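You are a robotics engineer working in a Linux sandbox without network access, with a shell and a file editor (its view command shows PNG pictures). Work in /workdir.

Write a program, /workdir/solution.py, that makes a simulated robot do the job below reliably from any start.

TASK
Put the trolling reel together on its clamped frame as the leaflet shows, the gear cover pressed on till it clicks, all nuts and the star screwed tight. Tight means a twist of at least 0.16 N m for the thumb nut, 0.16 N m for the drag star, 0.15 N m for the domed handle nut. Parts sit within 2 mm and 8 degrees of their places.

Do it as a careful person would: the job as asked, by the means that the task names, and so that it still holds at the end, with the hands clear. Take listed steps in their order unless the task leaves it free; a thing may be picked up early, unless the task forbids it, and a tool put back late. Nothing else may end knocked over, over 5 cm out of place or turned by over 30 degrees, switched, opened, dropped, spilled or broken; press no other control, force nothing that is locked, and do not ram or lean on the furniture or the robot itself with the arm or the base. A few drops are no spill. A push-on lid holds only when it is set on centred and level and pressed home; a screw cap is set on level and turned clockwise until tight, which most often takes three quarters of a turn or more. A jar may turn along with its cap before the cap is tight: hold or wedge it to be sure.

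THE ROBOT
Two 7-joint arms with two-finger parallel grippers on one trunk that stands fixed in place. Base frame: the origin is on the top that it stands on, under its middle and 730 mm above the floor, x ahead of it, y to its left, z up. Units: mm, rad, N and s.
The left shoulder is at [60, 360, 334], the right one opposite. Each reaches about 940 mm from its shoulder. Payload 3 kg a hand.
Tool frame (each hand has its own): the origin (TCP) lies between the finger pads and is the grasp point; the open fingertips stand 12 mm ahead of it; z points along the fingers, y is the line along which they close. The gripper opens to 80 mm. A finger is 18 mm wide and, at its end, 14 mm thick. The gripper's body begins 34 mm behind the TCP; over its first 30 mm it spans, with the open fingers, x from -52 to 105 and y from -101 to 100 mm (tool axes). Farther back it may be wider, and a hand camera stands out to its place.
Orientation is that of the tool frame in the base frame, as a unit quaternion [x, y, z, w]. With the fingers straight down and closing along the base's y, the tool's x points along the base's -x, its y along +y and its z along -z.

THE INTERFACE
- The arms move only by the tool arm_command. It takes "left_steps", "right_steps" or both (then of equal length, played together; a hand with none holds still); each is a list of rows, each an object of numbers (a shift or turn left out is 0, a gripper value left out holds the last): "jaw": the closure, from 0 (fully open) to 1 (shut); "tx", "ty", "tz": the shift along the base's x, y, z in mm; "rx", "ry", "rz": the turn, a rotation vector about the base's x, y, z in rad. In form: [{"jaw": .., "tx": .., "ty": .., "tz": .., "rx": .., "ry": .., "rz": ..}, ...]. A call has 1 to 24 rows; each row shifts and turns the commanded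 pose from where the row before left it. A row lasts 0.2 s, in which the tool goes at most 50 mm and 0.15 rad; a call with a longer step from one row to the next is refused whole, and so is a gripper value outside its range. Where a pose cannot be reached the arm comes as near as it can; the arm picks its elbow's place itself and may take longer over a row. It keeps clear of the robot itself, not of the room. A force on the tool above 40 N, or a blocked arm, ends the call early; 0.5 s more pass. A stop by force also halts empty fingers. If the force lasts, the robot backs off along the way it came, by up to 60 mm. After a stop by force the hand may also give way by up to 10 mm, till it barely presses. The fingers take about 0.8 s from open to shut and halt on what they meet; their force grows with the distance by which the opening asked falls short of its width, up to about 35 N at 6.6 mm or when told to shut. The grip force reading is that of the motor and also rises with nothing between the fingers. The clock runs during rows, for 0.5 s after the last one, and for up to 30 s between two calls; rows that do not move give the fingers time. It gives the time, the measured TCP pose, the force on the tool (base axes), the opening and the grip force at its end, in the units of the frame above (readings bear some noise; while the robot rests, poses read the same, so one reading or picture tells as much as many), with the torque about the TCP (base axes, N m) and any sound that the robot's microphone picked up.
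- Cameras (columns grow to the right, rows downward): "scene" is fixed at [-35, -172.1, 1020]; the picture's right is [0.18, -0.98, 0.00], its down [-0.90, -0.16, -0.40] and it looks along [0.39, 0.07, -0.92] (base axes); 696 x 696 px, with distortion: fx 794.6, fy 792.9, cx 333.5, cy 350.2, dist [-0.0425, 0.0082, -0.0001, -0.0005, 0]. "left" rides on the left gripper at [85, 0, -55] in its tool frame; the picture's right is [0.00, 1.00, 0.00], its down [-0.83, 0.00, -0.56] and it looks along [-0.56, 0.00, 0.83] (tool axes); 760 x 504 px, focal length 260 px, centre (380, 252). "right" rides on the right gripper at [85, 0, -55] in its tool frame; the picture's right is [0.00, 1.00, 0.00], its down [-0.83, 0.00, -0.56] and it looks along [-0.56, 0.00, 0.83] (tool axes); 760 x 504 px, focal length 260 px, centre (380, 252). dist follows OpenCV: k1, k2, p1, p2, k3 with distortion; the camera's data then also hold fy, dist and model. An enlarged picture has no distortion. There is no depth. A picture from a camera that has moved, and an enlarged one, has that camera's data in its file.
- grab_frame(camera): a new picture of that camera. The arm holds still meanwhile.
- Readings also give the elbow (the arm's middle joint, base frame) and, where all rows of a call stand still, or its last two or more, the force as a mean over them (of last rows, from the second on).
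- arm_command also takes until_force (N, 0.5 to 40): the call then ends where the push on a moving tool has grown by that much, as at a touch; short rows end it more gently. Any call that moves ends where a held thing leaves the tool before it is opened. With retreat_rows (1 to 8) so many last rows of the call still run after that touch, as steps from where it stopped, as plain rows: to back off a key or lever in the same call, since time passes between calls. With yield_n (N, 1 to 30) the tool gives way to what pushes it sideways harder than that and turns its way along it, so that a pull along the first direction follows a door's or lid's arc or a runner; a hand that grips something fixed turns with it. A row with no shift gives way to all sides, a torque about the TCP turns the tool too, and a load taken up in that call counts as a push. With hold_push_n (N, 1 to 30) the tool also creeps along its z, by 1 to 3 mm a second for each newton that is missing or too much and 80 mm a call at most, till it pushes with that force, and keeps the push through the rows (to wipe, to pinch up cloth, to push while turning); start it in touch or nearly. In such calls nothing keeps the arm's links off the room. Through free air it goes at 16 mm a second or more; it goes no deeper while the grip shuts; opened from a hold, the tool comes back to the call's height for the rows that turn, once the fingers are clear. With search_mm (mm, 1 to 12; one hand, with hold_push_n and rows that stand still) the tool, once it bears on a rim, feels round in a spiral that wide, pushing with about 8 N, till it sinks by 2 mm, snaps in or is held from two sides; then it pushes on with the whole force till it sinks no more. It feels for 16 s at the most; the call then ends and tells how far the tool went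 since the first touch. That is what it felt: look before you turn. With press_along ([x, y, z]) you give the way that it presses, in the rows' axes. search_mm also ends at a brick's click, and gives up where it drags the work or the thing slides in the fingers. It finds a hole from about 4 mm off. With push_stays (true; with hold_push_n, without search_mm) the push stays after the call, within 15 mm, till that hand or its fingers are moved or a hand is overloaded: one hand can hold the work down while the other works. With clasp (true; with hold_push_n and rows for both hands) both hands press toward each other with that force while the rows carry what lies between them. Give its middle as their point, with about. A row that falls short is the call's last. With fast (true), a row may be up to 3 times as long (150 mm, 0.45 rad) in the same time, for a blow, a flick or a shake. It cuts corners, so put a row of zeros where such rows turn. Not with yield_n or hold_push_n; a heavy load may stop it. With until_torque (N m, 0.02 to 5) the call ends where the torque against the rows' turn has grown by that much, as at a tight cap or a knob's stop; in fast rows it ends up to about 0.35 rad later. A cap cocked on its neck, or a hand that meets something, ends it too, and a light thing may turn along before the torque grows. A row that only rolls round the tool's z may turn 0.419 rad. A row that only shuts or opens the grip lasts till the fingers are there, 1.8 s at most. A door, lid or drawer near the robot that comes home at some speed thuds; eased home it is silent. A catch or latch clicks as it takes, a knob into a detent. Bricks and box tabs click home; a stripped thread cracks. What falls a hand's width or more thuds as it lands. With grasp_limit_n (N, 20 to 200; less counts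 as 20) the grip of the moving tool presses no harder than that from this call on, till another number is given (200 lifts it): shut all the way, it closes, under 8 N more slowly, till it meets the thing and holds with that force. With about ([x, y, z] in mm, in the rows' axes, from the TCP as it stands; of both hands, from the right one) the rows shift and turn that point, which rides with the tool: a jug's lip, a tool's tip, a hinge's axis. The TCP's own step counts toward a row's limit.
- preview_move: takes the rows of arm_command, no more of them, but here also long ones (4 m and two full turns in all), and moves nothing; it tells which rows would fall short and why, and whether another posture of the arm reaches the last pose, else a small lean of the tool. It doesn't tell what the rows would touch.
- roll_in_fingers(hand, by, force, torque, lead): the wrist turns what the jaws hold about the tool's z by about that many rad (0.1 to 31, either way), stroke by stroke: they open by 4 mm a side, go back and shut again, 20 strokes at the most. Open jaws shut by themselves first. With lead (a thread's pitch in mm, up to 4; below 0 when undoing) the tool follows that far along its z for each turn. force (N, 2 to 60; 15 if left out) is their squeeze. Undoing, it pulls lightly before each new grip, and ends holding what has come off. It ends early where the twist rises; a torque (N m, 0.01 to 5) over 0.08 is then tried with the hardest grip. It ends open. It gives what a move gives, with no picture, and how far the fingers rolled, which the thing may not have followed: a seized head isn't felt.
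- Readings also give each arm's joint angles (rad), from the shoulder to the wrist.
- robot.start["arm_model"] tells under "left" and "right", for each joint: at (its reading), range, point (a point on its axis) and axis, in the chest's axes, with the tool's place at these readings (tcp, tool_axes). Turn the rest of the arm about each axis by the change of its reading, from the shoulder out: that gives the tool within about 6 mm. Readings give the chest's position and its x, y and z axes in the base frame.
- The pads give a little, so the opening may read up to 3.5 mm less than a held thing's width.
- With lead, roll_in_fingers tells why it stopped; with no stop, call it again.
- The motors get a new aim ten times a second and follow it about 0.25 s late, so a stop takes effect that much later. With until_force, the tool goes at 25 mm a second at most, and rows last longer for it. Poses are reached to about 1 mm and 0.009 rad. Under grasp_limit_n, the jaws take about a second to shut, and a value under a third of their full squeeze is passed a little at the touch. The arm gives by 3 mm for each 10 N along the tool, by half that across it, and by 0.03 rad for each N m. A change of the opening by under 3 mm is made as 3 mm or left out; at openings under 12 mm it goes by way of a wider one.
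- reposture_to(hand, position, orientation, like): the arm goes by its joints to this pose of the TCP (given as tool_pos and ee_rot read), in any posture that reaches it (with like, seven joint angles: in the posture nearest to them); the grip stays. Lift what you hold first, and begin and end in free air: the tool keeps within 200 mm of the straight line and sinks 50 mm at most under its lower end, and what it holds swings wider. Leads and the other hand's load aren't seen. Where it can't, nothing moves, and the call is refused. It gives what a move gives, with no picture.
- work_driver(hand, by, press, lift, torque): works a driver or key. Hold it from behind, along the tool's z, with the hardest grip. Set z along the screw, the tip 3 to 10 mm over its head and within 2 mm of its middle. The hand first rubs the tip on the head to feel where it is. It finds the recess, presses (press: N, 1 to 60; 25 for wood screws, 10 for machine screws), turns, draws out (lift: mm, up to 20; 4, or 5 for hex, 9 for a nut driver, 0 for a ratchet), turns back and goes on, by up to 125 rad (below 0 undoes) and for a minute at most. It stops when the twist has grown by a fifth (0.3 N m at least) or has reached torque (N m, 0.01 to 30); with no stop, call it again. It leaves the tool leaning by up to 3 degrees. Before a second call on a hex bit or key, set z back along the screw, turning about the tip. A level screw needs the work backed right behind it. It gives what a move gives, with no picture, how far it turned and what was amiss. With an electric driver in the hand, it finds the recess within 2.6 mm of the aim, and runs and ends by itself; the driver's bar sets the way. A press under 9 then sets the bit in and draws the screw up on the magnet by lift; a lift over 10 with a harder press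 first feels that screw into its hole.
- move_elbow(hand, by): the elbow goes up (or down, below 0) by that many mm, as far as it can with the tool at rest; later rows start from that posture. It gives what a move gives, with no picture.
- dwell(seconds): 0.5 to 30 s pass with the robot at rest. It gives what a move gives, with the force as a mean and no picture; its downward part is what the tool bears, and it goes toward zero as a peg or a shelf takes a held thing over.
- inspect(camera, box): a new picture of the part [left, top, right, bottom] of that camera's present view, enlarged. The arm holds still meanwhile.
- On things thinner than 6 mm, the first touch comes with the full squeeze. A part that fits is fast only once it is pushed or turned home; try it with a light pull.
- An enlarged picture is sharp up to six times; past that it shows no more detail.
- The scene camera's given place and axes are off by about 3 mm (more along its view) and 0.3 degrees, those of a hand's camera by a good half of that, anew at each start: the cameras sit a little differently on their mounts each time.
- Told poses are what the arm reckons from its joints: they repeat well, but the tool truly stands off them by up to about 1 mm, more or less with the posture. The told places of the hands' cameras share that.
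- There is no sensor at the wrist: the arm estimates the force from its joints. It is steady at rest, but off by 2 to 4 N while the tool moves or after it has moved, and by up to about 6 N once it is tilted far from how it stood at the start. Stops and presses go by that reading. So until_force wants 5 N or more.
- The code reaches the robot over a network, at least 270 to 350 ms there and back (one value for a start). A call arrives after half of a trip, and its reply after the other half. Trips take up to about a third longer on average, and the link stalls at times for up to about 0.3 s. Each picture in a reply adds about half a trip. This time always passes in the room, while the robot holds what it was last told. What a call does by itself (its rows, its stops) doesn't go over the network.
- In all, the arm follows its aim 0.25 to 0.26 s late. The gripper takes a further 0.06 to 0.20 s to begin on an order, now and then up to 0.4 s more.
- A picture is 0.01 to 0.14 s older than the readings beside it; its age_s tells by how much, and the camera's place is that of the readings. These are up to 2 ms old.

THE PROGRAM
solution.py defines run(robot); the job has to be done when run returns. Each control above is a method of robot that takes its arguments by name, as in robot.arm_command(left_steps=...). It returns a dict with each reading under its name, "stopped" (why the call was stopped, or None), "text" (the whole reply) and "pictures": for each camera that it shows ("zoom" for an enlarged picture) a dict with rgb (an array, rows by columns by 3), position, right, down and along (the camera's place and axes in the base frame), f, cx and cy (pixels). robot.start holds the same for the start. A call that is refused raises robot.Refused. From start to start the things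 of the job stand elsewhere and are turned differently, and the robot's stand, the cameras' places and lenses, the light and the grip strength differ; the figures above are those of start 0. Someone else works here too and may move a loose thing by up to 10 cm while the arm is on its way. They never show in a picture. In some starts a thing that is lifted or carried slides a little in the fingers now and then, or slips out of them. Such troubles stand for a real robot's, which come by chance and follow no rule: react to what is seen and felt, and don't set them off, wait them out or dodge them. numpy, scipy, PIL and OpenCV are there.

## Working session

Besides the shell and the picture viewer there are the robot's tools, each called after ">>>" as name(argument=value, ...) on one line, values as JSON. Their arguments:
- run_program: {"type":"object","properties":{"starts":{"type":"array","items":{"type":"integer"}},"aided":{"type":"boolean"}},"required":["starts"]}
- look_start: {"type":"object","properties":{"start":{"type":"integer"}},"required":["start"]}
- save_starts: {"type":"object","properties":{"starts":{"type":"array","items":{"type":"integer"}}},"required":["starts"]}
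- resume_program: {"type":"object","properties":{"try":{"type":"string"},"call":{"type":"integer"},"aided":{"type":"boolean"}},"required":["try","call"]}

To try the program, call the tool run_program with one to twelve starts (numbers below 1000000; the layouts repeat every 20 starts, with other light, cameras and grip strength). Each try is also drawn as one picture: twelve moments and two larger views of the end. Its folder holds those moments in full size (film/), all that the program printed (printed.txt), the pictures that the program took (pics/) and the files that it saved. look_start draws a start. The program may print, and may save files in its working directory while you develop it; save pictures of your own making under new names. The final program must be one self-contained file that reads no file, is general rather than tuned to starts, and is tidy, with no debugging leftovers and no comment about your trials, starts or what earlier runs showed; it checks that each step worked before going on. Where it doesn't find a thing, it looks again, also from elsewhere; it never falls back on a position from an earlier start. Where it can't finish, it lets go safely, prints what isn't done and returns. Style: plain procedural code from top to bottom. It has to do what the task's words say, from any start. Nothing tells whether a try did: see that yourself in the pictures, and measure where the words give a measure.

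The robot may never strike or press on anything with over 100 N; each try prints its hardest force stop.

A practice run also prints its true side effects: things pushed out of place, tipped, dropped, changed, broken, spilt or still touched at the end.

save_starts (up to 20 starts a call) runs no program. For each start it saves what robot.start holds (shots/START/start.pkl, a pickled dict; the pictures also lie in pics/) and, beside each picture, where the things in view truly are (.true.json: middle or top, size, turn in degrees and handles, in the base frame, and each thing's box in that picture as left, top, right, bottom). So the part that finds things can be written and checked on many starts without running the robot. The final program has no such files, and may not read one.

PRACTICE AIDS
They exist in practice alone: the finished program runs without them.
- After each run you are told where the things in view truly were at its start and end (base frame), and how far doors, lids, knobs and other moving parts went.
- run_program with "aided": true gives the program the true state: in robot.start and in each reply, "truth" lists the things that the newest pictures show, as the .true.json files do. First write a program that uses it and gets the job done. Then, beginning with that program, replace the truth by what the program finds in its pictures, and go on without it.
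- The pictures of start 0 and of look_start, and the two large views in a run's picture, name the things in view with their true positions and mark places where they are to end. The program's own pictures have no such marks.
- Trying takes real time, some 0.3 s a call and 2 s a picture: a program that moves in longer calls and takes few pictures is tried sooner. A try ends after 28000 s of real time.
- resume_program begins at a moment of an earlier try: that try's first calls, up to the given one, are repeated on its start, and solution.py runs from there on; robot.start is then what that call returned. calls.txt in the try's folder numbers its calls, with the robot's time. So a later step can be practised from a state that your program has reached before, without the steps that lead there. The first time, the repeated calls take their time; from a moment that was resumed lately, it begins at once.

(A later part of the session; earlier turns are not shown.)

```bash
cd /workdir; cat dev/src/g_job.py
```

```text
# ---------------------------------------------------------------------------------------------------- handling

def holds(width):
    return abs(reading("grip_width") + 1.1 - width) < 3 + width / 12 and reading("grip_force") > 10


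def check_hold():
    if not holds(job.held.width):
        raise Setback(f"the {job.held.part.kind} is not in the hand as it should be")


def unlist(part):
    job.parts, job.reel = [[other for other in parts if other is not part] for parts in (job.parts, job.reel)]


def take(part, way, views):
    """Grips the part, after a last look from right above it, and lifts it clear."""
    travel(way.over, way.opening)
    last = picture(middle_of(part), SHAPES[part.kind].radius + 10)
    if refined(part.kind, part.pose, [last], [1.5, 1.5, 0.5, 0.01, 0.01, 0.03], (3, 1.5, 0.7))[1] < 0.3:
        raise Setback(f"the {part.kind} has moved")
    change = refined(part.kind, part.pose, [*views, last], [2, 2, 1, 0.003, 0.003, 0.03], (2, 1, 0.6))[0] @ inverse(part.pose)
    goal = change @ way.end @ way.grip
    settle(change @ way.over)
    for _ in range(2):
        if tool()[2, 3] > goal[2, 3] + 3:
            play(rows_between(tool(), shift(z=4) @ goal, 5) + rows_down(6 if way.rise else 4, 1), until_force=7)
    if tool()[2, 3] > goal[2, 3] + 3:
        raise Setback(f"the fingers met something on their way down to the {part.kind}")
    play([jaw_row(0)])
    off_x, _, off_z = (inverse(goal) @ tool())[:3, 3]
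    if not holds(way.width) or play(rows_between(goal, change @ way.over, 8), until_force=20)["stopped"] and holds(way.width):
        play([jaw_row(way.opening)])
        raise Setback(f"the {part.kind} did not come with the hand")
    job.held = SimpleNamespace(part=part, grip=way.grip @ shift(x=off_x, z=off_z), width=way.width)
    unlist(part)
    update_maps()
    check_hold()


def has_slid():
    """Looks at the part in the hand, corrects the grip and tells whether that has changed by much."""
    kind, hand, held = job.held.part.kind, tool(), inverse(job.held.grip)
    views = [picture(placed(hand @ held, SHAPES[kind].middle), SHAPES[kind].radius + 6)]
    snug = [refined(kind, hand @ shift(z / 4, y, z) @ held @ turn(z=yaw), views, [0.5, 0.7, 0.8, 0.015, 0.015, 0.015], (1.5, 0.8, 0.5), axes=hand[:3, :3])
            for y, z, yaw in grid((0, -1, 1), (0, -1.3, 1.3), (0, -0.05, 0.05) if kind == "cover" else [0])]
    slid = [refined(kind, hand @ shift(x, y, z) @ turn(y=pitch) @ held, views, [3, 1, 3, 0.08, 0.15, 0.08], (4, 2, 1, 0.5), axes=hand[:3, :3])
            for x, y, z, pitch in grid((-5, 0, 5), (-1, 1), (0, 5), (-0.5, -0.25, 0, 0.25, 0.5))]
    found = max(snug + [(pose, 0.8 * score) for pose, score in slid], key=lambda pair: pair[1])[0]
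    job.held.grip = inverse(found) @ hand
    move, spin = difference(hand @ held, found)
    return norm(move) > 3 or norm(spin) > 0.1


def let_go():
    """Opens the fingers a little and draws them up and away. Gives the part, in the pose that it was left in."""
    part, opening = job.held.part, max(job.held.width, reading("grip_width")) + 7
    part.pose, job.held = tool() @ inverse(job.held.grip), None
    play([jaw_row(opening)])
    play(rows_down(-22, 8))
    return part


def set_aside(spot, unsure=False):
    """Sets the held part down on a free spot."""
    travel(shift(z=35) @ spot @ job.held.grip)
    has_slid()
    settle(shift(z=15) @ spot @ job.held.grip)
    play(rows_down(20, 1.5), until_force=6)
    part = let_go()
    part.pose = at_rest(part.kind, part.pose)
    part.dropped = bool(unsure or part.pose[2, 2] < 0.7)
    job.dropped |= {part.kind: middle_of(part)} if part.dropped else {}
    job.parts.append(part)
    update_maps()


def let_down(goal):
    """Feels the held part down till the tool is at the goal, and tells whether it got there."""
    for _ in range(2):
        play(rows_down(tool()[2, 3] - goal[2, 3] + 1.5, 2), until_force=7)
        check_hold()
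        if tool()[2, 3] > goal[2, 3] + 2.2:
            play(rows_down(0, 1) * 3, hold_push_n=10, search_mm=3, press_along=[0, 0, -1])
        move, spin = difference(goal, tool())
        if norm(move[:2]) > 6 or norm(spin[:2]) > 0.09:
            break
        if move[2] < 2.2:
            return True
    return False


def add_to_reel(part, step, seat):
    unlist(part)
    step.part, part.pose = part, seat
    job.reel.append(part)
    update_maps()


def put_on(step):
    """Carries the held part to its seat, lets it down on to it and lets go."""
    job.clicked = False
    for _ in range(5):
        ways = reel_puts(step, job.held.grip, job.held.width)
        if not ways:
            break
        seat = ways[0].seat
        travel(shift(z=step.depth + 10) @ seat @ job.held.grip)
        check_hold()
        if has_slid():
            continue
        settle(shift(z=step.depth + 3) @ seat @ job.held.grip)
        if let_down(shift(z=ways[0].short) @ seat @ job.held.grip):
            return add_to_reel(let_go(), step, seat)
        checked(play(rows_down(tool()[2, 3] - (seat @ job.held.grip)[2, 3] - step.depth - 10, 8)))
    raise Setback(f"the {step.kind} does not go on")


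def fetch(part, aside=False):
    """Takes the part with the hand that suits it best, to the reel or else to a free spot. Tells whether there was a way."""
    step = min([step for step in job.steps if step.kind == part.kind], key=lambda step: bool(step.part))
    for other in [other for other in job.parts if middle_of(other)[2] > middle_of(part)[2] + 2 and overlap(part, other)]:
        fetch(other, True)  # it lies on top
    way = plan_for(part, step, aside)
    for _ in range(3):
        use(way.hand if way else nearest_hand(middle_of(part)))
        views = examine(part)
        way = plan_for(part, step, aside, 8)
        if not way:
            break
        if way.hand == job.hand:
            take(part, way, views)
            if way.spot is None:
                put_on(step)
            else:
                set_aside(way.spot)
            return True
    return False


def slide(part):
    """Draws the part to a more open place with the fingertips on its top. Tells whether there was a way."""
    update_maps(without=part)
    ways = by_hands(slides, part)
    update_maps()
    for way in ways[:1]:
        use(way.hand)
        travel(way.over, 1)
        play(rows_down(29, 2), until_force=6)
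        play(rows_down(2.5, 3) + rows_between(np.eye(4), shift(*way.move), 4), until_force=25)
        part.pose, part.dropped = shift(*way.move / 2) @ part.pose, True  # it may have come all the way, or not at all
        job.dropped[part.kind] = middle_of(part)
        checked(play(rows_down(-25, 8)))
        update_maps()
    return bool(ways)


def make_room(part):
    """Moves away the nearest neighbour of a part that the hand cannot get at, or the part itself if that is of no use."""
    job.hard_places.append(middle_of(part))
    neighbours = sorted(job.parts, key=lambda other: norm(middle_of(other) - middle_of(part)))[1:]
    if not (not pick_costs(part, [], job.reel) and slide(part)
            or any(fetch(other, True) for other in neighbours if norm(middle_of(other) - middle_of(part)) < 170) or slide(part)):
        job.stale = True
        raise Setback(f"the hand cannot get at the {part.kind}")


def lose(part):
    """Notes that a part has to be looked for anew, round the place where it was last."""
    unlist(part)
    job.lost.append((part.kind, middle_of(part)))
    job.dropped[part.kind] = middle_of(part)


def recover():
    """Gets the hand free after a setback. What it still holds is set down, on a free spot if one can be got to."""
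    call("dwell", seconds=1)
    update_maps()
    for spot in free_spots(job.held.part.kind, tool()[:3, 3])[:8] if job.held else ():
        if job.held and reading("grip_width") > 3:
            kind, grip = job.held.part.kind, job.held.grip
            tips = [tip for rest in (0, 90, 180) for tip in tippings(np.arctan2(grip[2, 0], -grip[2, 2]) / DEG, rest)]
            ways = aside_puts(kind, spot, grip, job.held.width, tips)
            if ways:
                attempt(set_aside, ways[0].seat, True)
    if job.held:
        if reading("grip_width") > 3:
            play(rows_down(tool()[2, 3], 4), until_force=6)
        lose(let_go())
    else:
        play([jaw_row(reading("grip_width") + 8)] * int(reading("grip_force") > 8) + rows_down(-25, 8))


def attempt(action, *given):
    """Tries an action once and tells whether it worked. The pose that the hand was after is shunned if it did not."""
    try:
        action(*given)
        return True
    except (Setback, ValueError, IndexError, cv2.error) as reason:  # the last three come of pictures that show nothing of use
        print(f"Setback: {reason}.")
        job.failures.append((job.hand, job.aim))
        return False


def persist(action, *given, tries=20):
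    """Tries an action again and again, and tells whether it worked in the end."""
    for _ in range(tries):
        if attempt(action, *given):
            return True
        attempt(recover)
    return False


# ---------------------------------------------------------------------------------------------------- fastening

def askew(pose, step):
    """How far the step's part is turned from its seat, where that matters."""
    return 0 if step.kind in ROUND else abs(wrapped(yaw_of(pose) - yaw_of(step.seat), np.pi))


def give_up_seat(step, reason):
    lose(step.part)
    step.part = None
    raise Setback(f"the {step.kind} {reason}")


def check_seat(step):
    """Makes sure by sight that the step's part is on its seat. Of a threaded part, it notes how far down and round it is."""
    way_down, views = step.thread[1] if step.thread else 0, []
    for _ in range(2):
        views = two_looks(middle_of(step.part), SHAPES[step.kind].radius + 10, 40 * DEG, views)
        pose, score = seen_on_reel(step, views, np.arange(-way_down, step.depth, 1.5 if step.thread else 3))
        if score > 0.5 and -way_down - 2.3 < pose[2, 3] - step.seat[2, 3] < 2.3 and askew(pose, step) < 6 * DEG:
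            step.part.pose = pose if step.thread else step.part.pose
            return
    give_up_seat(step, "is not on its seat")


def click_home(step):
    """Presses the cover down with the fingertips on both sides of the sleeve, harder each time, till it clicks."""
    poses = np.array([step.seat @ shift(z=66) @ downward(yaw * DEG) for yaw in YAWS])
    for force, pace in ((22, 1), (32, 1), (40, 1), (40, 3)):
        if not job.clicked:
            use(nearest_hand(step.seat[:3, 3]))
            settle(shift(z=-24) @ poses[travel_to_best(poses, np.zeros(len(poses)), 25)])
            play(rows_down(27, pace), until_force=force)
            checked(play(rows_down(-30, 8)))
    if not job.clicked:
        give_up_seat(step, "does not click")


def screw(step, stroke, opening):
    """Turns the step's part clockwise, stroke by stroke, and tells whether it was felt to be tight.

    The last strokes are short rolls that feel the twist, which a pitched hand cannot make. On a tight nut the pads
    slip, but not on the star, so that is rolled from a turn earlier.
    """
    part, (lead, way_down) = step.part, step.thread
    home = step.seat[2, 3] - way_down
    left = 2 * np.pi * np.clip(part.pose[2, 3] - home, 0, way_down) / lead
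    travel(shift(z=20) @ screw_grip(step, part.pose[2, 3], stroke.yaw, stroke.pitch), opening)
    if passable_share([screw_grip(step, home, stroke.yaw - share, stroke.pitch) for share in np.linspace(0, stroke.sweep, 12)]) < 1:
        raise Setback(f"the arm cannot get round the {step.kind}")
    checked(play(rows_down(20, 4), until_force=10))
    tight = False
    while not tight and left > -5 * np.pi:
        plain = stroke.sweep if stroke.pitch else (left + (-2 if step.kind == "star" else 0.8) * np.pi) // SIXTH * SIXTH
        sweep = min(stroke.sweep, max(plain, SIXTH))
        shares = np.linspace(0, sweep, 1 + int(np.ceil(sweep / (0.145 if stroke.pitch else 0.4))))
        heights = home + (left - shares).clip(0) * lead / 2 / np.pi
        poses = [screw_grip(step, height, stroke.yaw - share, stroke.pitch) for height, share in zip(heights, shares)]
        rows = [rows_between(*pair, twist=1)[0] for pair in zip(poses, poses[1:])]
        if plain > 0:
            stop = play(rows_between(tool(), poses[0]) + [jaw_row(0)] + rows, until_torque=0.5)["stopped"]
            if not opening - 22 < reading("grip_width") < opening - 4 or "force" in (stop or ""):
                raise Setback(f"the fingers do not get round with the {step.kind}")
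            tight = bool(stop) and step.kind == "star"
        else:
            checked(play(rows_between(tool(), poses[0])))
            reply = call("roll_in_fingers", hand=job.hand, by=sweep, force=60, torque=TWIST, lead=lead)
            tight = "rose to the torque" in reply["text"]
        done = np.argmin([row_count(tool(), other) for other in poses])
        left -= max(shares[done], sweep / 2)
        part.pose[2, 3] = heights[done]
        back = [{key: -value for key, value in row.items()} for row in rows[:done]][::-1]
        checked(play([jaw_row(opening)] + ([] if tight else back)))
    checked(play(rows_down(-20, 8)))
    return tight


def tighten(step):
    """Screws the step's part down till it is tight and seen to be home. One that was home and is turned on is tight too."""
    opening, nearly_home = 62 if step.kind == "star" else 29, step.seat[2, 3] - step.thread[1] + 1.6
    for _ in range(4):
        update_maps(without=step.part)
        ways = by_hands(strokes, step, opening)
        update_maps()
        if not ways:
            break
        use(ways[0].hand)
        was_home = step.part.pose[2, 3] < nearly_home
        tight = screw(step, ways[0], opening) or was_home
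        check_seat(step)
        if tight and step.part.pose[2, 3] < nearly_home:
            return update_maps()
    raise Setback(f"the {step.kind} does not get tight")


# ---------------------------------------------------------------------------------------------------- the job

def get_ready():
    """Finds the frame, learns from it how both cameras sit, and lists the parts."""
    set_frame(find_frame())
    job.unseen = 105
    update_maps()
    first = nearest_hand(job.frame[:3, 3])
    use(HANDS[1 - HANDS.index(first)])
    other = calibrate()[0]
    use(first)
    pose, views = calibrate()
    job.biases[other_hand()] += (pose - other)[:3, 3]
    set_frame(pose)
    job.reel = [SimpleNamespace(kind="frame", pose=pose)]
    survey(views)


def catch_up():
    """Looks for lost parts, and over the whole workplace if the list is still not right.

    For a dropped part that this does not show well, it looks now on the reel and now in a ring round where it fell.
    """
    while job.lost:
        job.stale = not hunt(*job.lost.pop()) or job.stale
    if job.stale:
        survey()
        for kind, place in job.dropped.items():
            ring = [place + 190 * turn(z=step * SIXTH + job.surveys)[:3, 0] for step in range(6)]
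            for point in [job.frame[:3, 3]] * (job.surveys % 2) + ring * (job.surveys % 3 == 1):
                if sum(part.kind == kind and part.score > 0.5 for part in job.parts) < wanted(kind):
                    attempt(hunt, kind, point)


def on_seat(part, step):
    here, there = body(part), placed(step.seat, SHAPES[step.kind].skin)
    return np.abs([here.min(0) - there.min(0), here.max(0) - there.max(0)]).max() < 3 and askew(part.pose, step) < 4 * DEG


def bring(step):
    """Gets a part for the step on to its seat, by way of free spots if need be."""
    for _ in range(6):
        catch_up()
        parts = sorted([part for part in job.parts if part.kind == step.kind], key=lambda part: -part.score * (1 + part.dropped))
        seated = [part for part in parts if on_seat(part, step)]  # a part that slipped out over its seat may have slid on
        if not parts:
            job.stale = True
            job.dropped.setdefault(step.kind, job.frame[:3, 3])
            raise Setback(f"the {step.kind} was not found")
        if seated:
            add_to_reel(seated[0], step, step.seat.copy())
        elif not any(fetch(part) for part in parts):
            make_room(parts[0])
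        if step.part:
            return
    raise Setback(f"the {step.kind} does not come to lie well")


def clear_the_way():
    """Moves away the parts that the growing reel would shut in."""
    catch_up()
    for part in list(job.parts):
        if norm(middle_of(part) - job.frame[:3, 3]) < 220 and shut_in(part) and not fetch(part, True):
            make_room(part)
            fetch(part, True)


def do_step(step):
    """Does what is left of one step of the leaflet."""
    if not step.part:
        bring(step)
    check_seat(step)
    if step.kind == "cover":
        click_home(step)
    if step.thread:
        tighten(step)


def run(robot):
    vars(job).update(robot=robot, readings=robot.start, arms=robot.start["arm_model"], chest=np.array(robot.start["chest position"]),
                     mounts={hand: np.eye(4) for hand in HANDS}, biases={hand: np.zeros(3) for hand in HANDS},
                     hand=HANDS[0], held=None, aim=np.eye(4), frame=np.eye(4), parts=[], reel=[], clicked=False,
                     failures=[], barred=[], mistakes=[], hard_places=[], lost=[], dropped={}, surveys=0, stale=False)
    ready = persist(get_ready)
    job.steps = leaflet_steps()
    left = list(job.steps)
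    while ready and left:
        if left[0].kind in ("foot", "head plate"):
            persist(clear_the_way, tries=4)
        if not persist(do_step, left[0]):
            break
        left.pop(0)
    persist(park, tries=4)
    print("Not done: " + ", ".join(step.kind for step in left) if left else "The reel is put together.")
```

>>> run_program(starts=[200,201,202,203,204,205,206,207,208,209,210,211], aided=false)

```text
start 200: the program ran to its end; ended at 2382 s after 1129 calls; force stops 0; side effects: none; picture: runs/038_start200/film.png
truly, at the start (base frame, mm): reel pillar middle [415.0, 100.0, 36.0], turned -90.0 degrees; reel pillar middle [415.0, 165.0, 36.0], turned -90.0 degrees; reel foot middle [534.0, 174.0, 28.0], turned -138.0 degrees; wound reel spool middle [450.0, -330.0, 56.0], turned -90.0 degrees; reel head plate middle [445.0, -197.0, 43.0], turned -90.0 degrees; small pinion middle [249.0, 119.0, 15.0], turned 113.0 degrees; main gear middle [330.0, -347.0, 19.0], turned -90.0 degrees; black drag washer middle [350.0, 100.0, 19.0], turned -90.0 degrees; steel washer middle [293.0, 173.0, 9.0], turned -84.0 degrees; white spacer sleeve middle [260.0, -235.0, 16.0], turned 151.0 degrees; reel handle middle [134.0, -25.0, 15.0], turned -179.0 degrees; thumb nut middle [207.0, -183.0, 15.0], turned -35.0 degrees; thumb nut middle [287.0, -194.0, 15.0], turned 17.0 degrees; thumb nut middle [86.0, 41.0, 7.0], turned 12.0 degrees; gear cover middle [468.0, -7.0, 12.0], turned 6.0 degrees; drag star middle [330.0, -260.0, 19.0], turned -90.0 degrees
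truly, at the end (base frame, mm): reel pillar middle [349.0, 26.0, 58.0], turned -74.0 degrees; reel pillar middle [349.0, -76.0, 58.0], turned -60.0 degrees; reel foot middle [284.0, -25.0, 58.0], turned -90.0 degrees; wound reel spool middle [340.0, -25.0, 67.0], turned -60.0 degrees; reel head plate middle [340.0, -25.0, 121.0], turned -90.0 degrees; reel handle middle [370.0, -24.0, 156.0], turned -91.0 degrees; thumb nut middle [349.0, 25.0, 101.0], turned -56.0 degrees; thumb nut middle [349.0, -75.0, 101.0], turned -96.0 degrees; thumb nut middle [289.0, -25.0, 101.0], turned 49.0 degrees; gear cover middle [362.0, -24.0, 106.0], turned -94.0 degrees; drag star middle [370.0, -25.0, 133.0], turned -6.0 degrees; domed handle nut middle [370.0, -25.0, 155.0], turned 22.0 degrees; wire brush middle [370.0, -620.0, 170.0], turned -88.0 degrees
Setback: the handle has moved.
Setback: the handle is not where it was seen.
The reel is put together.

start 201: the program ran to its end; ended at 2258 s after 1092 calls; force stops 1, the hardest at 40 N; side effects: none; picture: runs/038_start201/film.png
truly, at the start (base frame, mm): reel pillar middle [415.0, 100.0, 36.0], turned -90.0 degrees; reel pillar middle [415.0, 165.0, 36.0], turned -90.0 degrees; reel foot middle [482.0, 148.0, 36.0], turned -49.0 degrees; wound reel spool middle [450.0, -330.0, 56.0], turned -90.0 degrees; reel head plate middle [440.0, -186.0, 43.0], turned -83.0 degrees; small pinion middle [489.0, 227.0, 7.0], turned 89.0 degrees; main gear middle [330.0, -347.0, 19.0], turned -90.0 degrees; black drag washer middle [350.0, 100.0, 19.0], turned -90.0 degrees; steel washer middle [374.0, 161.0, 9.0], turned -89.0 degrees; white spacer sleeve middle [275.0, -269.0, 16.0], turned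 80.0 degrees; reel handle middle [239.0, -47.0, 15.0], turned -88.0 degrees; thumb nut middle [256.0, 151.0, 15.0], turned -130.0 degrees; thumb nut middle [207.0, 240.0, 7.0], turned -47.0 degrees; thumb nut middle [170.0, 59.0, 7.0], turned -86.0 degrees; gear cover middle [119.0, -97.0, 12.0], turned 79.0 degrees; drag star middle [330.0, -260.0, 19.0], turned -90.0 degrees
truly, at the end (base frame, mm): reel foot middle [284.0, -25.0, 58.0], turned -90.0 degrees; wound reel spool middle [340.0, -25.0, 67.0], turned -62.0 degrees; reel head plate middle [341.0, -25.0, 121.0], turned -90.0 degrees; small pinion middle [340.0, -25.0, 101.0], turned 135.0 degrees; white spacer sleeve middle [370.0, -25.0, 119.0], turned 83.0 degrees; reel handle middle [370.0, -25.0, 156.0], turned -91.0 degrees; thumb nut middle [349.0, 25.0, 101.0], turned -113.0 degrees; thumb nut middle [349.0, -75.0, 101.0], turned 102.0 degrees; thumb nut middle [289.0, -25.0, 101.0], turned -125.0 degrees; gear cover middle [363.0, -25.0, 106.0], turned -90.0 degrees; drag star middle [371.0, -25.0, 133.0], turned -9.0 degrees; domed handle nut middle [371.0, -25.0, 155.0], turned 176.0 degrees; wire brush middle [370.0, -620.0, 170.0], turned -88.0 degrees
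Setback: the hand was stopped: stopped in row 4 (right hand): the held thing left the tool; the commanded pose is now the measured one.
The reel is put together.

start 202: the program ran to its end; ended at 2335 s after 1122 calls; force stops 0; side effects: none; picture: runs/038_start202/film.png
truly, at the start (base frame, mm): reel pillar middle [415.0, 100.0, 36.0], turned -90.0 degrees; reel pillar middle [415.0, 165.0, 36.0], turned -90.0 degrees; reel foot middle [213.0, 118.0, 36.0], turned 167.0 degrees; wound reel spool middle [450.0, -330.0, 56.0], turned -90.0 degrees; reel head plate middle [448.0, -185.0, 43.0], turned -90.0 degrees; small pinion middle [456.0, 24.0, 7.0], turned -166.0 degrees; main gear middle [330.0, -347.0, 19.0], turned -90.0 degrees; black drag washer middle [350.0, 100.0, 19.0], turned -90.0 degrees; steel washer middle [283.0, 106.0, 9.0], turned -86.0 degrees; white spacer sleeve middle [248.0, -313.0, 16.0], turned -50.0 degrees; reel handle middle [281.0, -203.0, 17.0], turned -97.0 degrees; thumb nut middle [454.0, -45.0, 7.0], turned -173.0 degrees; thumb nut middle [179.0, -107.0, 7.0], turned 119.0 degrees; thumb nut middle [493.0, -89.0, 7.0], turned 25.0 degrees; gear cover middle [334.0, -171.0, 20.0], turned -88.0 degrees; drag star middle [330.0, -260.0, 19.0], turned -90.0 degrees
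truly, at the end (base frame, mm): reel pillar middle [349.0, 25.0, 58.0], turned -112.0 degrees; reel pillar middle [348.0, -75.0, 58.0], turned -81.0 degrees; reel foot middle [284.0, -25.0, 58.0], turned -90.0 degrees; wound reel spool middle [340.0, -25.0, 67.0], turned -14.0 degrees; reel head plate middle [340.0, -25.0, 121.0], turned -90.0 degrees; small pinion middle [340.0, -25.0, 101.0], turned 165.0 degrees; white spacer sleeve middle [370.0, -25.0, 119.0], turned -44.0 degrees; reel handle middle [370.0, -26.0, 156.0], turned -91.0 degrees; thumb nut middle [289.0, -25.0, 101.0], turned -151.0 degrees; thumb nut middle [349.0, -75.0, 101.0], turned 68.0 degrees; thumb nut middle [349.0, 25.0, 101.0], turned 78.0 degrees; gear cover middle [362.0, -25.0, 106.0], turned -90.0 degrees; drag star middle [370.0, -25.0, 133.0], turned -20.0 degrees; domed handle nut middle [370.0, -25.0, 155.0], turned -151.0 degrees; wire brush middle [370.0, -620.0, 170.0], turned -88.0 degrees
The reel is put together.

start 203: the program ran to its end; ended at 3350 s after 1703 calls; force stops 0; side effects: none; picture: runs/038_start203/film.png
truly, at the start (base frame, mm): reel pillar middle [415.0, -100.0, 36.0], turned -90.0 degrees; reel pillar middle [415.0, -35.0, 36.0], turned -90.0 degrees; reel foot middle [446.0, -204.0, 28.0], turned 155.0 degrees; wound reel spool middle [426.0, -558.0, 54.0], turned 60.0 degrees; reel head plate middle [447.0, -383.0, 43.0], turned -93.0 degrees; small pinion middle [150.0, -213.0, 7.0], turned -149.0 degrees; main gear middle [330.0, -547.0, 19.0], turned -90.0 degrees; black drag washer middle [350.0, -100.0, 19.0], turned -90.0 degrees; steel washer middle [278.0, -33.0, 9.0], turned -88.0 degrees; white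 spacer sleeve middle [205.0, -551.0, 16.0], turned 50.0 degrees; reel handle middle [225.0, -484.0, 23.0], turned -148.0 degrees; thumb nut middle [442.0, 29.0, 7.0], turned 178.0 degrees; thumb nut middle [512.0, -13.0, 15.0], turned 83.0 degrees; thumb nut middle [129.0, -74.0, 7.0], turned -3.0 degrees; gear cover middle [222.0, -196.0, 12.0], turned 18.0 degrees; drag star middle [330.0, -460.0, 19.0], turned -90.0 degrees
truly, at the end (base frame, mm): reel pillar middle [350.0, -175.0, 58.0], turned -115.0 degrees; reel pillar middle [349.0, -275.0, 58.0], turned -130.0 degrees; reel foot middle [284.0, -225.0, 58.0], turned -91.0 degrees; wound reel spool middle [427.0, -611.0, 43.0], turned 79.0 degrees; reel head plate middle [447.0, -383.0, 43.0], turned -93.0 degrees; small pinion middle [150.0, -213.0, 7.0], turned -149.0 degrees; main gear middle [330.0, -547.0, 19.0], turned -90.0 degrees; black drag washer middle [350.0, -100.0, 19.0], turned -90.0 degrees; steel washer middle [278.0, -33.0, 9.0], turned -88.0 degrees; white spacer sleeve middle [205.0, -551.0, 16.0], turned 50.0 degrees; reel handle middle [225.0, -484.0, 23.0], turned -148.0 degrees; thumb nut middle [442.0, 29.0, 7.0], turned 178.0 degrees; thumb nut middle [512.0, -13.0, 15.0], turned 83.0 degrees; thumb nut middle [129.0, -74.0, 7.0], turned -3.0 degrees; gear cover middle [222.0, -196.0, 12.0], turned 18.0 degrees; drag star middle [330.0, -460.0, 19.0], turned -90.0 degrees
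Setback: the pillar is not where it was seen.
Setback: the spool is not in the hand as it should be.
Setback: the spool is not where it was seen.
Setback: the hand found no place to go to.
Setback: the spool is not where it was seen.
Setback: the spool is not where it was seen.
Setback: the spool is not where it was seen.
Setback: the spool is not where it was seen.
Setback: the spool is not where it was seen.
Setback: the spool is not where it was seen.
Setback: the spool is not where it was seen.
Setback: the spool is not where it was seen.
Setback: the spool is not where it was seen.
Setback: the spool is not where it was seen.
Setback: the spool is not where it was seen.
Setback: the spool is not where it was seen.
Setback: the spool is not where it was seen.
Setback: the spool is not where it was seen.
Setback: the spool is not where it was seen.
Setback: the spool was not found.
Setback: the spool is not where it was seen.
Not done: spool, head plate, thumb nut, thumb nut, thumb nut, main gear, pinion, black washer, steel washer, sleeve, cover, star, handle, domed nut

start 204: the program ran to its end; ended at 2306 s after 1108 calls; force stops 2, the hardest at 40 N; side effects: none; picture: runs/038_start204/film.png
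truly, at the start (base frame, mm): reel pillar middle [415.0, 100.0, 36.0], turned -90.0 degrees; reel pillar middle [415.0, 165.0, 36.0], turned -90.0 degrees; reel foot middle [496.0, 223.0, 28.0], turned 19.0 degrees; wound reel spool middle [450.0, -330.0, 56.0], turned -90.0 degrees; reel head plate middle [449.0, -187.0, 43.0], turned -88.0 degrees; small pinion middle [472.0, 74.0, 15.0], turned -116.0 degrees; main gear middle [330.0, -347.0, 19.0], turned -90.0 degrees; black drag washer middle [350.0, 100.0, 19.0], turned -90.0 degrees; steel washer middle [244.0, 103.0, 9.0], turned -90.0 degrees; white spacer sleeve middle [343.0, -202.0, 16.0], turned 174.0 degrees; reel handle middle [230.0, 4.0, 15.0], turned 86.0 degrees; thumb nut middle [240.0, -107.0, 7.0], turned -99.0 degrees; thumb nut middle [288.0, 161.0, 15.0], turned 179.0 degrees; thumb nut middle [110.0, -37.0, 7.0], turned -87.0 degrees; gear cover middle [325.0, -142.0, 20.0], turned 77.0 degrees; drag star middle [330.0, -260.0, 19.0], turned -90.0 degrees
truly, at the end (base frame, mm): reel pillar middle [349.0, 26.0, 58.0], turned -112.0 degrees; reel pillar middle [348.0, -75.0, 58.0], turned -66.0 degrees; reel foot middle [284.0, -25.0, 58.0], turned -90.0 degrees; wound reel spool middle [340.0, -25.0, 67.0], turned -75.0 degrees; reel head plate middle [340.0, -25.0, 121.0], turned -90.0 degrees; small pinion middle [340.0, -25.0, 101.0], turned -123.0 degrees; white spacer sleeve middle [370.0, -25.0, 119.0], turned -129.0 degrees; reel handle middle [370.0, -25.0, 156.0], turned 87.0 degrees; thumb nut middle [349.0, 25.0, 101.0], turned -95.0 degrees; thumb nut middle [289.0, -25.0, 101.0], turned 167.0 degrees; thumb nut middle [349.0, -75.0, 101.0], turned -98.0 degrees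; gear cover middle [362.0, -25.0, 106.0], turned -88.0 degrees; drag star middle [370.0, -25.0, 133.0], turned -96.0 degrees; domed handle nut middle [370.0, -25.0, 155.0], turned -141.0 degrees; wire brush middle [370.0, -620.0, 170.0], turned -88.0 degrees
Setback: the steel washer did not come with the hand.
The reel is put together.

start 205: the program ran to its end; ended at 3155 s after 1402 calls; force stops 0; side effects: none; picture: runs/038_start205/film.png
truly, at the start (base frame, mm): reel pillar middle [415.0, 100.0, 36.0], turned -90.0 degrees; reel pillar middle [415.0, 165.0, 36.0], turned -90.0 degrees; reel foot middle [345.0, 214.0, 28.0], turned -178.0 degrees; wound reel spool middle [463.0, -356.0, 54.0], turned 14.0 degrees; reel head plate middle [448.0, -201.0, 43.0], turned -91.0 degrees; small pinion middle [187.0, -76.0, 7.0], turned -105.0 degrees; main gear middle [330.0, -347.0, 19.0], turned -90.0 degrees; black drag washer middle [350.0, 100.0, 19.0], turned -90.0 degrees; steel washer middle [350.0, 165.0, 18.0], turned -90.0 degrees; white spacer sleeve middle [100.0, -58.0, 8.0], turned -168.0 degrees; reel handle middle [170.0, 63.0, 15.0], turned -105.0 degrees; thumb nut middle [261.0, 132.0, 15.0], turned 64.0 degrees; thumb nut middle [479.0, 111.0, 15.0], turned 99.0 degrees; thumb nut middle [195.0, -35.0, 7.0], turned -79.0 degrees; gear cover middle [185.0, -199.0, 17.0], turned 169.0 degrees; drag star middle [330.0, -260.0, 19.0], turned -90.0 degrees
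truly, at the end (base frame, mm): reel foot middle [284.0, -25.0, 58.0], turned -89.0 degrees; wound reel spool middle [340.0, -25.0, 67.0], turned 115.0 degrees; reel head plate middle [340.0, -25.0, 121.0], turned -90.0 degrees; reel handle middle [370.0, -25.0, 156.0], turned 89.0 degrees; thumb nut middle [349.0, -75.0, 101.0], turned -117.0 degrees; thumb nut middle [289.0, -25.0, 101.0], turned 79.0 degrees; thumb nut middle [349.0, 25.0, 101.0], turned -63.0 degrees; gear cover middle [362.0, -25.0, 106.0], turned -89.0 degrees; drag star middle [370.0, -25.0, 133.0], turned -6.0 degrees; domed handle nut middle [370.0, -25.0, 155.0], turned 61.0 degrees; wire brush middle [370.0, -620.0, 170.0], turned -88.0 degrees
Setback: the head plate does not go on.
Setback: the head plate did not come with the hand.
Setback: the head plate did not come with the hand.
Setback: the head plate did not come with the hand.
Setback: the head plate did not come with the hand.
Setback: the fingers met something on their way down to the head plate.
Setback: the fingers met something on their way down to the head plate.
Setback: the fingers met something on their way down to the head plate.
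Setback: the head plate did not come with the hand.
Setback: the fingers met something on their way down to the head plate.
Setback: the fingers met something on their way down to the head plate.
Setback: the handle is not where it was seen.
The reel is put together.

start 206: the program ran to its end; ended at 3770 s after 1751 calls; force stops 2, the hardest at 40 N; side effects: none; picture: runs/038_start206/film.png
truly, at the start (base frame, mm): reel pillar middle [415.0, -300.0, 36.0], turned -90.0 degrees; reel pillar middle [415.0, -235.0, 36.0], turned -90.0 degrees; reel foot middle [196.0, -369.0, 28.0], turned -169.0 degrees; wound reel spool middle [450.0, -730.0, 56.0], turned -90.0 degrees; reel head plate middle [444.0, -564.0, 43.0], turned -87.0 degrees; small pinion middle [233.0, -492.0, 7.0], turned 178.0 degrees; main gear middle [330.0, -747.0, 19.0], turned -90.0 degrees; black drag washer middle [350.0, -300.0, 19.0], turned -90.0 degrees; steel washer middle [262.0, -238.0, 9.0], turned -96.0 degrees; white spacer sleeve middle [149.0, -638.0, 8.0], turned -161.0 degrees; reel handle middle [232.0, -769.0, 23.0], turned 134.0 degrees; thumb nut middle [238.0, -299.0, 15.0], turned -28.0 degrees; thumb nut middle [459.0, -259.0, 15.0], turned -43.0 degrees; thumb nut middle [496.0, -166.0, 7.0], turned -173.0 degrees; gear cover middle [107.0, -528.0, 12.0], turned 82.0 degrees; drag star middle [330.0, -660.0, 19.0], turned -90.0 degrees
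truly, at the end (base frame, mm): reel pillar middle [349.0, -475.0, 58.0], turned -98.0 degrees; reel pillar middle [348.0, -374.0, 58.0], turned -126.0 degrees; reel foot middle [284.0, -426.0, 58.0], turned -90.0 degrees; wound reel spool middle [340.0, -425.0, 67.0], turned -35.0 degrees; reel head plate middle [341.0, -425.0, 121.0], turned -90.0 degrees; small pinion middle [340.0, -425.0, 101.0], turned -140.0 degrees; main gear middle [371.0, -426.0, 101.0], turned -9.0 degrees; black drag washer middle [371.0, -425.0, 108.0], turned -120.0 degrees; steel washer middle [138.0, -286.0, 1.0], turned 7.0 degrees; white spacer sleeve middle [149.0, -638.0, 8.0], turned -161.0 degrees; reel handle middle [232.0, -769.0, 23.0], turned 134.0 degrees; thumb nut middle [349.0, -475.0, 101.0], turned -108.0 degrees; thumb nut middle [289.0, -425.0, 101.0], turned -9.0 degrees; thumb nut middle [349.0, -375.0, 101.0], turned -81.0 degrees; gear cover middle [107.0, -528.0, 12.0], turned 82.0 degrees; drag star middle [330.0, -660.0, 19.0], turned -90.0 degrees
Setback: the pinion did not come with the hand.
Setback: the pinion is not where it was seen.
Setback: the hand cannot reach its goal.
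Setback: the hand fell short of its pose.
Setback: the hand cannot reach its goal.
Setback: the steel washer did not come with the hand.
Setback: the steel washer did not come with the hand.
Setback: the steel washer did not come with the hand.
Setback: the steel washer did not come with the hand.
Setback: the steel washer did not come with the hand.
Setback: the steel washer did not come with the hand.
Setback: the steel washer is not in the hand as it should be.
Setback: the steel washer did not come with the hand.
Setback: the hand cannot get at the steel washer.
Setback: the steel washer is not where it was seen.
Setback: the steel washer is not where it was seen.
Setback: the steel washer is not where it was seen.
Setback: the steel washer has moved.
Setback: the steel washer has moved.
Setback: the steel washer is not where it was seen.
Setback: the steel washer is not where it was seen.
Setback: the steel washer has moved.
Setback: the steel washer has moved.
Not done: steel washer, sleeve, cover, star, handle, domed nut

start 207: the program ran to its end; ended at 2605 s after 1265 calls; force stops 1, the hardest at 40 N; side effects: none; picture: runs/038_start207/film.png
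truly, at the start (base frame, mm): reel pillar middle [415.0, 100.0, 36.0], turned -90.0 degrees; reel pillar middle [415.0, 165.0, 36.0], turned -90.0 degrees; reel foot middle [207.0, -10.0, 28.0], turned 140.0 degrees; wound reel spool middle [450.0, -330.0, 56.0], turned -90.0 degrees; reel head plate middle [444.0, -181.0, 43.0], turned -87.0 degrees; small pinion middle [194.0, 200.0, 7.0], turned 133.0 degrees; main gear middle [330.0, -347.0, 19.0], turned -90.0 degrees; black drag washer middle [350.0, 100.0, 19.0], turned -90.0 degrees; steel washer middle [248.0, 141.0, 9.0], turned -56.0 degrees; white spacer sleeve middle [99.0, -194.0, 8.0], turned 36.0 degrees; reel handle middle [162.0, -115.0, 15.0], turned 115.0 degrees; thumb nut middle [145.0, 144.0, 7.0], turned -38.0 degrees; thumb nut middle [77.0, 171.0, 7.0], turned -178.0 degrees; thumb nut middle [137.0, 30.0, 7.0], turned -106.0 degrees; gear cover middle [309.0, -134.0, 20.0], turned -133.0 degrees; drag star middle [330.0, -260.0, 19.0], turned -90.0 degrees
truly, at the end (base frame, mm): reel pillar middle [348.0, -75.0, 58.0], turned -130.0 degrees; reel pillar middle [349.0, 25.0, 58.0], turned -114.0 degrees; reel foot middle [284.0, -25.0, 58.0], turned -90.0 degrees; wound reel spool middle [340.0, -25.0, 67.0], turned -15.0 degrees; reel head plate middle [340.0, -25.0, 121.0], turned -90.0 degrees; white spacer sleeve middle [370.0, -25.0, 119.0], turned 6.0 degrees; reel handle middle [370.0, -25.0, 156.0], turned 89.0 degrees; thumb nut middle [349.0, -75.0, 101.0], turned -1.0 degrees; thumb nut middle [289.0, -25.0, 101.0], turned 106.0 degrees; thumb nut middle [349.0, 25.0, 101.0], turned -65.0 degrees; gear cover middle [362.0, -25.0, 106.0], turned -91.0 degrees; drag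 star middle [370.0, -25.0, 132.0], turned 179.0 degrees; domed handle nut middle [370.0, -25.0, 155.0], turned -7.0 degrees; wire brush middle [370.0, -620.0, 170.0], turned -88.0 degrees
Setback: the hand was stopped: stopped in row 3 (right hand): the held thing left the tool; the commanded pose is now the measured one.
Setback: there is no clear way for the hand.
Setback: the hand was stopped: stopped in row 6 (left hand): the held thing left the tool; the commanded pose is now the measured one.
Setback: the domed nut is not in the hand as it should be.
Setback: the domed nut has moved.
Setback: the domed nut has moved.
Setback: the domed nut is not where it was seen.
The reel is put together.

start 208: the program ran to its end; ended at 3812 s after 1975 calls; force stops 0; side effects: none; picture: runs/038_start208/film.png
truly, at the start (base frame, mm): reel pillar middle [415.0, 100.0, 36.0], turned -90.0 degrees; reel pillar middle [415.0, 165.0, 36.0], turned -90.0 degrees; reel foot middle [467.0, 47.0, 28.0], turned -111.0 degrees; wound reel spool middle [450.0, -330.0, 56.0], turned -90.0 degrees; reel head plate middle [445.0, -193.0, 43.0], turned -90.0 degrees; small pinion middle [403.0, 226.0, 7.0], turned -6.0 degrees; main gear middle [330.0, -347.0, 19.0], turned -90.0 degrees; black drag washer middle [350.0, 100.0, 19.0], turned -90.0 degrees; steel washer middle [293.0, 138.0, 9.0], turned -114.0 degrees; white spacer sleeve middle [116.0, -65.0, 8.0], turned -30.0 degrees; reel handle middle [218.0, -140.0, 23.0], turned -170.0 degrees; thumb nut middle [114.0, -196.0, 7.0], turned -135.0 degrees; thumb nut middle [220.0, 4.0, 7.0], turned -24.0 degrees; thumb nut middle [456.0, -82.0, 7.0], turned -7.0 degrees; gear cover middle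 [332.0, -165.0, 20.0], turned -90.0 degrees; drag star middle [330.0, -260.0, 19.0], turned -90.0 degrees
truly, at the end (base frame, mm): reel pillar middle [349.0, 25.0, 58.0], turned -97.0 degrees; reel pillar middle [349.0, -75.0, 58.0], turned -54.0 degrees; reel foot middle [284.0, -25.0, 58.0], turned -90.0 degrees; wound reel spool middle [340.0, -25.0, 67.0], turned -21.0 degrees; reel head plate middle [340.0, -25.0, 121.0], turned -90.0 degrees; small pinion middle [340.0, -25.0, 101.0], turned -66.0 degrees; white spacer sleeve middle [370.0, -25.0, 119.0], turned 0.0 degrees; reel handle middle [370.0, -25.0, 156.0], turned -91.0 degrees; thumb nut middle [289.0, -25.0, 101.0], turned -147.0 degrees; thumb nut middle [349.0, -75.0, 101.0], turned 39.0 degrees; thumb nut middle [349.0, 25.0, 101.0], turned 22.0 degrees; gear cover middle [362.0, -25.0, 106.0], turned -90.0 degrees; drag star middle [370.0, -25.0, 133.0], turned -36.0 degrees; domed handle nut middle [370.0, -25.0, 155.0], turned 57.0 degrees; wire brush middle [370.0, -620.0, 170.0], turned -88.0 degrees
Setback: there is no clear way for the hand.
Setback: there is no clear way for the hand.
Setback: there is no clear way for the hand.
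Setback: the hand was stopped: stopped in row 1 (left hand): the held thing left the tool; the commanded pose is now the measured one.
Setback: the handle is not where it was seen.
Setback: the handle is not where it was seen.
Setback: the handle is not where it was seen.
Setback: the handle is not where it was seen.
Setback: the handle is not where it was seen.
Setback: the handle is not where it was seen.
Setback: the handle is not where it was seen.
Setback: the handle is not where it was seen.
Setback: the handle is not where it was seen.
Setback: the handle is not where it was seen.
The reel is put together.

start 209: the program ran to its end; ended at 2394 s after 1106 calls; force stops 0; side effects: none; picture: runs/038_start209/film.png
truly, at the start (base frame, mm): reel pillar middle [415.0, 100.0, 36.0], turned -90.0 degrees; reel pillar middle [415.0, 165.0, 36.0], turned -90.0 degrees; reel foot middle [476.0, -88.0, 28.0], turned -26.0 degrees; wound reel spool middle [450.0, -330.0, 56.0], turned -90.0 degrees; reel head plate middle [445.0, -193.0, 43.0], turned -90.0 degrees; small pinion middle [322.0, 226.0, 7.0], turned 22.0 degrees; main gear middle [330.0, -347.0, 19.0], turned -90.0 degrees; black drag washer middle [350.0, 100.0, 19.0], turned -90.0 degrees; steel washer middle [350.0, 165.0, 18.0], turned -90.0 degrees; white spacer sleeve middle [319.0, -190.0, 16.0], turned -12.0 degrees; reel handle middle [228.0, -157.0, 31.0], turned -102.0 degrees; thumb nut middle [379.0, 251.0, 11.0], turned -1.0 degrees; thumb nut middle [492.0, 11.0, 7.0], turned 159.0 degrees; thumb nut middle [118.0, -127.0, 7.0], turned 32.0 degrees; gear cover middle [162.0, -46.0, 12.0], turned -69.0 degrees; drag star middle [330.0, -260.0, 19.0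], turned -90.0 degrees
truly, at the end (base frame, mm): reel pillar middle [348.0, -75.0, 58.0], turned -127.0 degrees; reel pillar middle [349.0, 25.0, 58.0], turned -130.0 degrees; reel foot middle [284.0, -25.0, 58.0], turned -90.0 degrees; wound reel spool middle [340.0, -25.0, 67.0], turned 1.0 degrees; reel head plate middle [340.0, -25.0, 121.0], turned -90.0 degrees; white spacer sleeve middle [370.0, -25.0, 119.0], turned -22.0 degrees; reel handle middle [370.0, -25.0, 156.0], turned -91.0 degrees; thumb nut middle [349.0, -75.0, 101.0], turned 105.0 degrees; thumb nut middle [289.0, -25.0, 101.0], turned -13.0 degrees; thumb nut middle [349.0, 25.0, 101.0], turned -178.0 degrees; gear cover middle [362.0, -25.0, 106.0], turned -91.0 degrees; drag star middle [370.0, -25.0, 133.0], turned -94.0 degrees; domed handle nut middle [370.0, -25.0, 155.0], turned -78.0 degrees; wire brush middle [370.0, -620.0, 170.0], turned -88.0 degrees
Setback: the thumb nut is not where it was seen.
The reel is put together.

start 210: the program ran to its end; ended at 4613 s after 2570 calls; force stops 0; side effects: none; picture: runs/038_start210/film.png
truly, at the start (base frame, mm): reel pillar middle [415.0, -300.0, 36.0], turned -90.0 degrees; reel pillar middle [415.0, -235.0, 36.0], turned -90.0 degrees; reel foot middle [480.0, -459.0, 28.0], turned 79.0 degrees; wound reel spool middle [450.0, -730.0, 56.0], turned -90.0 degrees; reel head plate middle [449.0, -595.0, 43.0], turned -91.0 degrees; small pinion middle [266.0, -211.0, 15.0], turned -151.0 degrees; main gear middle [330.0, -747.0, 19.0], turned -90.0 degrees; black drag washer middle [350.0, -300.0, 19.0], turned -90.0 degrees; steel washer middle [287.0, -260.0, 9.0], turned -117.0 degrees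; white spacer sleeve middle [269.0, -692.0, 16.0], turned -157.0 degrees; reel handle middle [282.0, -600.0, 17.0], turned 82.0 degrees; thumb nut middle [130.0, -482.0, 7.0], turned 142.0 degrees; thumb nut middle [176.0, -448.0, 7.0], turned -106.0 degrees; gear cover middle [98.0, -645.0, 12.0], turned 140.0 degrees; drag star middle [331.0, -659.0, 19.0], turned -90.0 degrees; domed handle nut middle [234.0, -745.0, 17.0], turned -92.0 degrees
truly, at the end (base frame, mm): reel pillar middle [349.0, -475.0, 58.0], turned -86.0 degrees; reel pillar middle [348.0, -375.0, 58.0], turned -45.0 degrees; reel foot middle [284.0, -425.0, 58.0], turned -90.0 degrees; wound reel spool middle [340.0, -425.0, 67.0], turned -71.0 degrees; reel head plate middle [340.0, -425.0, 121.0], turned -90.0 degrees; reel handle middle [370.0, -425.0, 156.0], turned -91.0 degrees; thumb nut middle [349.0, -475.0, 101.0], turned 137.0 degrees; thumb nut middle [289.0, -425.0, 101.0], turned 125.0 degrees; thumb nut middle [349.0, -375.0, 101.0], turned -91.0 degrees; gear cover middle [362.0, -425.0, 106.0], turned -90.0 degrees; drag star middle [370.0, -425.0, 133.0], turned -108.0 degrees; domed handle nut middle [370.0, -425.0, 155.0], turned -140.0 degrees
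Setback: there is no clear way for the hand.
Setback: there is no clear way for the hand.
Setback: there is no clear way for the hand.
Setback: there is no clear way for the hand.
Setback: there is no clear way for the hand.
Setback: there is no clear way for the hand.
Setback: there is no clear way for the hand.
Setback: there is no clear way for the hand.
Setback: there is no clear way for the hand.
Setback: there is no clear way for the hand.
Setback: there is no clear way for the hand.
Setback: there is no clear way for the hand.
Setback: there is no clear way for the hand.
Setback: there is no clear way for the hand.
Setback: there is no clear way for the hand.
Setback: the hand fell short of its pose.
Setback: the hand cannot reach its goal.
The reel is put together.

start 211: the program ran to its end; ended at 3043 s after 1474 calls; force stops 0; side effects: none; picture: runs/038_start211/film.png
truly, at the start (base frame, mm): reel pillar middle [415.0, 100.0, 36.0], turned -90.0 degrees; reel pillar middle [415.0, 165.0, 36.0], turned -90.0 degrees; reel foot middle [484.0, 237.0, 11.0], turned 11.0 degrees; wound reel spool middle [435.0, -357.0, 54.0], turned -93.0 degrees; reel head plate middle [438.0, -212.0, 43.0], turned -93.0 degrees; small pinion middle [473.0, 147.0, 15.0], turned 66.0 degrees; main gear middle [330.0, -347.0, 19.0], turned -90.0 degrees; black drag washer middle [350.0, 100.0, 19.0], turned -90.0 degrees; steel washer middle [288.0, 153.0, 9.0], turned -53.0 degrees; white spacer sleeve middle [221.0, -8.0, 8.0], turned 28.0 degrees; reel handle middle [152.0, -107.0, 15.0], turned 5.0 degrees; thumb nut middle [262.0, 228.0, 7.0], turned -29.0 degrees; thumb nut middle [66.0, 110.0, 7.0], turned -153.0 degrees; thumb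 nut middle [464.0, 98.0, 15.0], turned 93.0 degrees; gear cover middle [108.0, -27.0, 12.0], turned -109.0 degrees; drag star middle [330.0, -260.0, 19.0], turned -93.0 degrees
truly, at the end (base frame, mm): reel pillar middle [349.0, -76.0, 58.0], turned -83.0 degrees; reel pillar middle [349.0, 25.0, 58.0], turned -141.0 degrees; reel foot middle [284.0, -25.0, 58.0], turned 91.0 degrees; wound reel spool middle [340.0, -25.0, 67.0], turned -119.0 degrees; reel head plate middle [340.0, -25.0, 121.0], turned -90.0 degrees; small pinion middle [340.0, -25.0, 101.0], turned 116.0 degrees; white spacer sleeve middle [370.0, -25.0, 119.0], turned 135.0 degrees; reel handle middle [370.0, -26.0, 156.0], turned -91.0 degrees; thumb nut middle [349.0, -75.0, 101.0], turned 149.0 degrees; thumb nut middle [349.0, 25.0, 101.0], turned 67.0 degrees; thumb nut middle [289.0, -25.0, 101.0], turned 63.0 degrees; gear cover middle [362.0, -25.0, 106.0], turned -90.0 degrees; drag star middle [370.0, -25.0, 133.0], turned -6.0 degrees; domed handle nut middle [370.0, -25.0, 155.0], turned -31.0 degrees; wire brush middle [370.0, -620.0, 170.0], turned -88.0 degrees
Setback: the foot is not where it was seen.
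Setback: the foot is not where it was seen.
Setback: the foot is not where it was seen.
Setback: the foot is not where it was seen.
Setback: the foot is not where it was seen.
The reel is put together.
```

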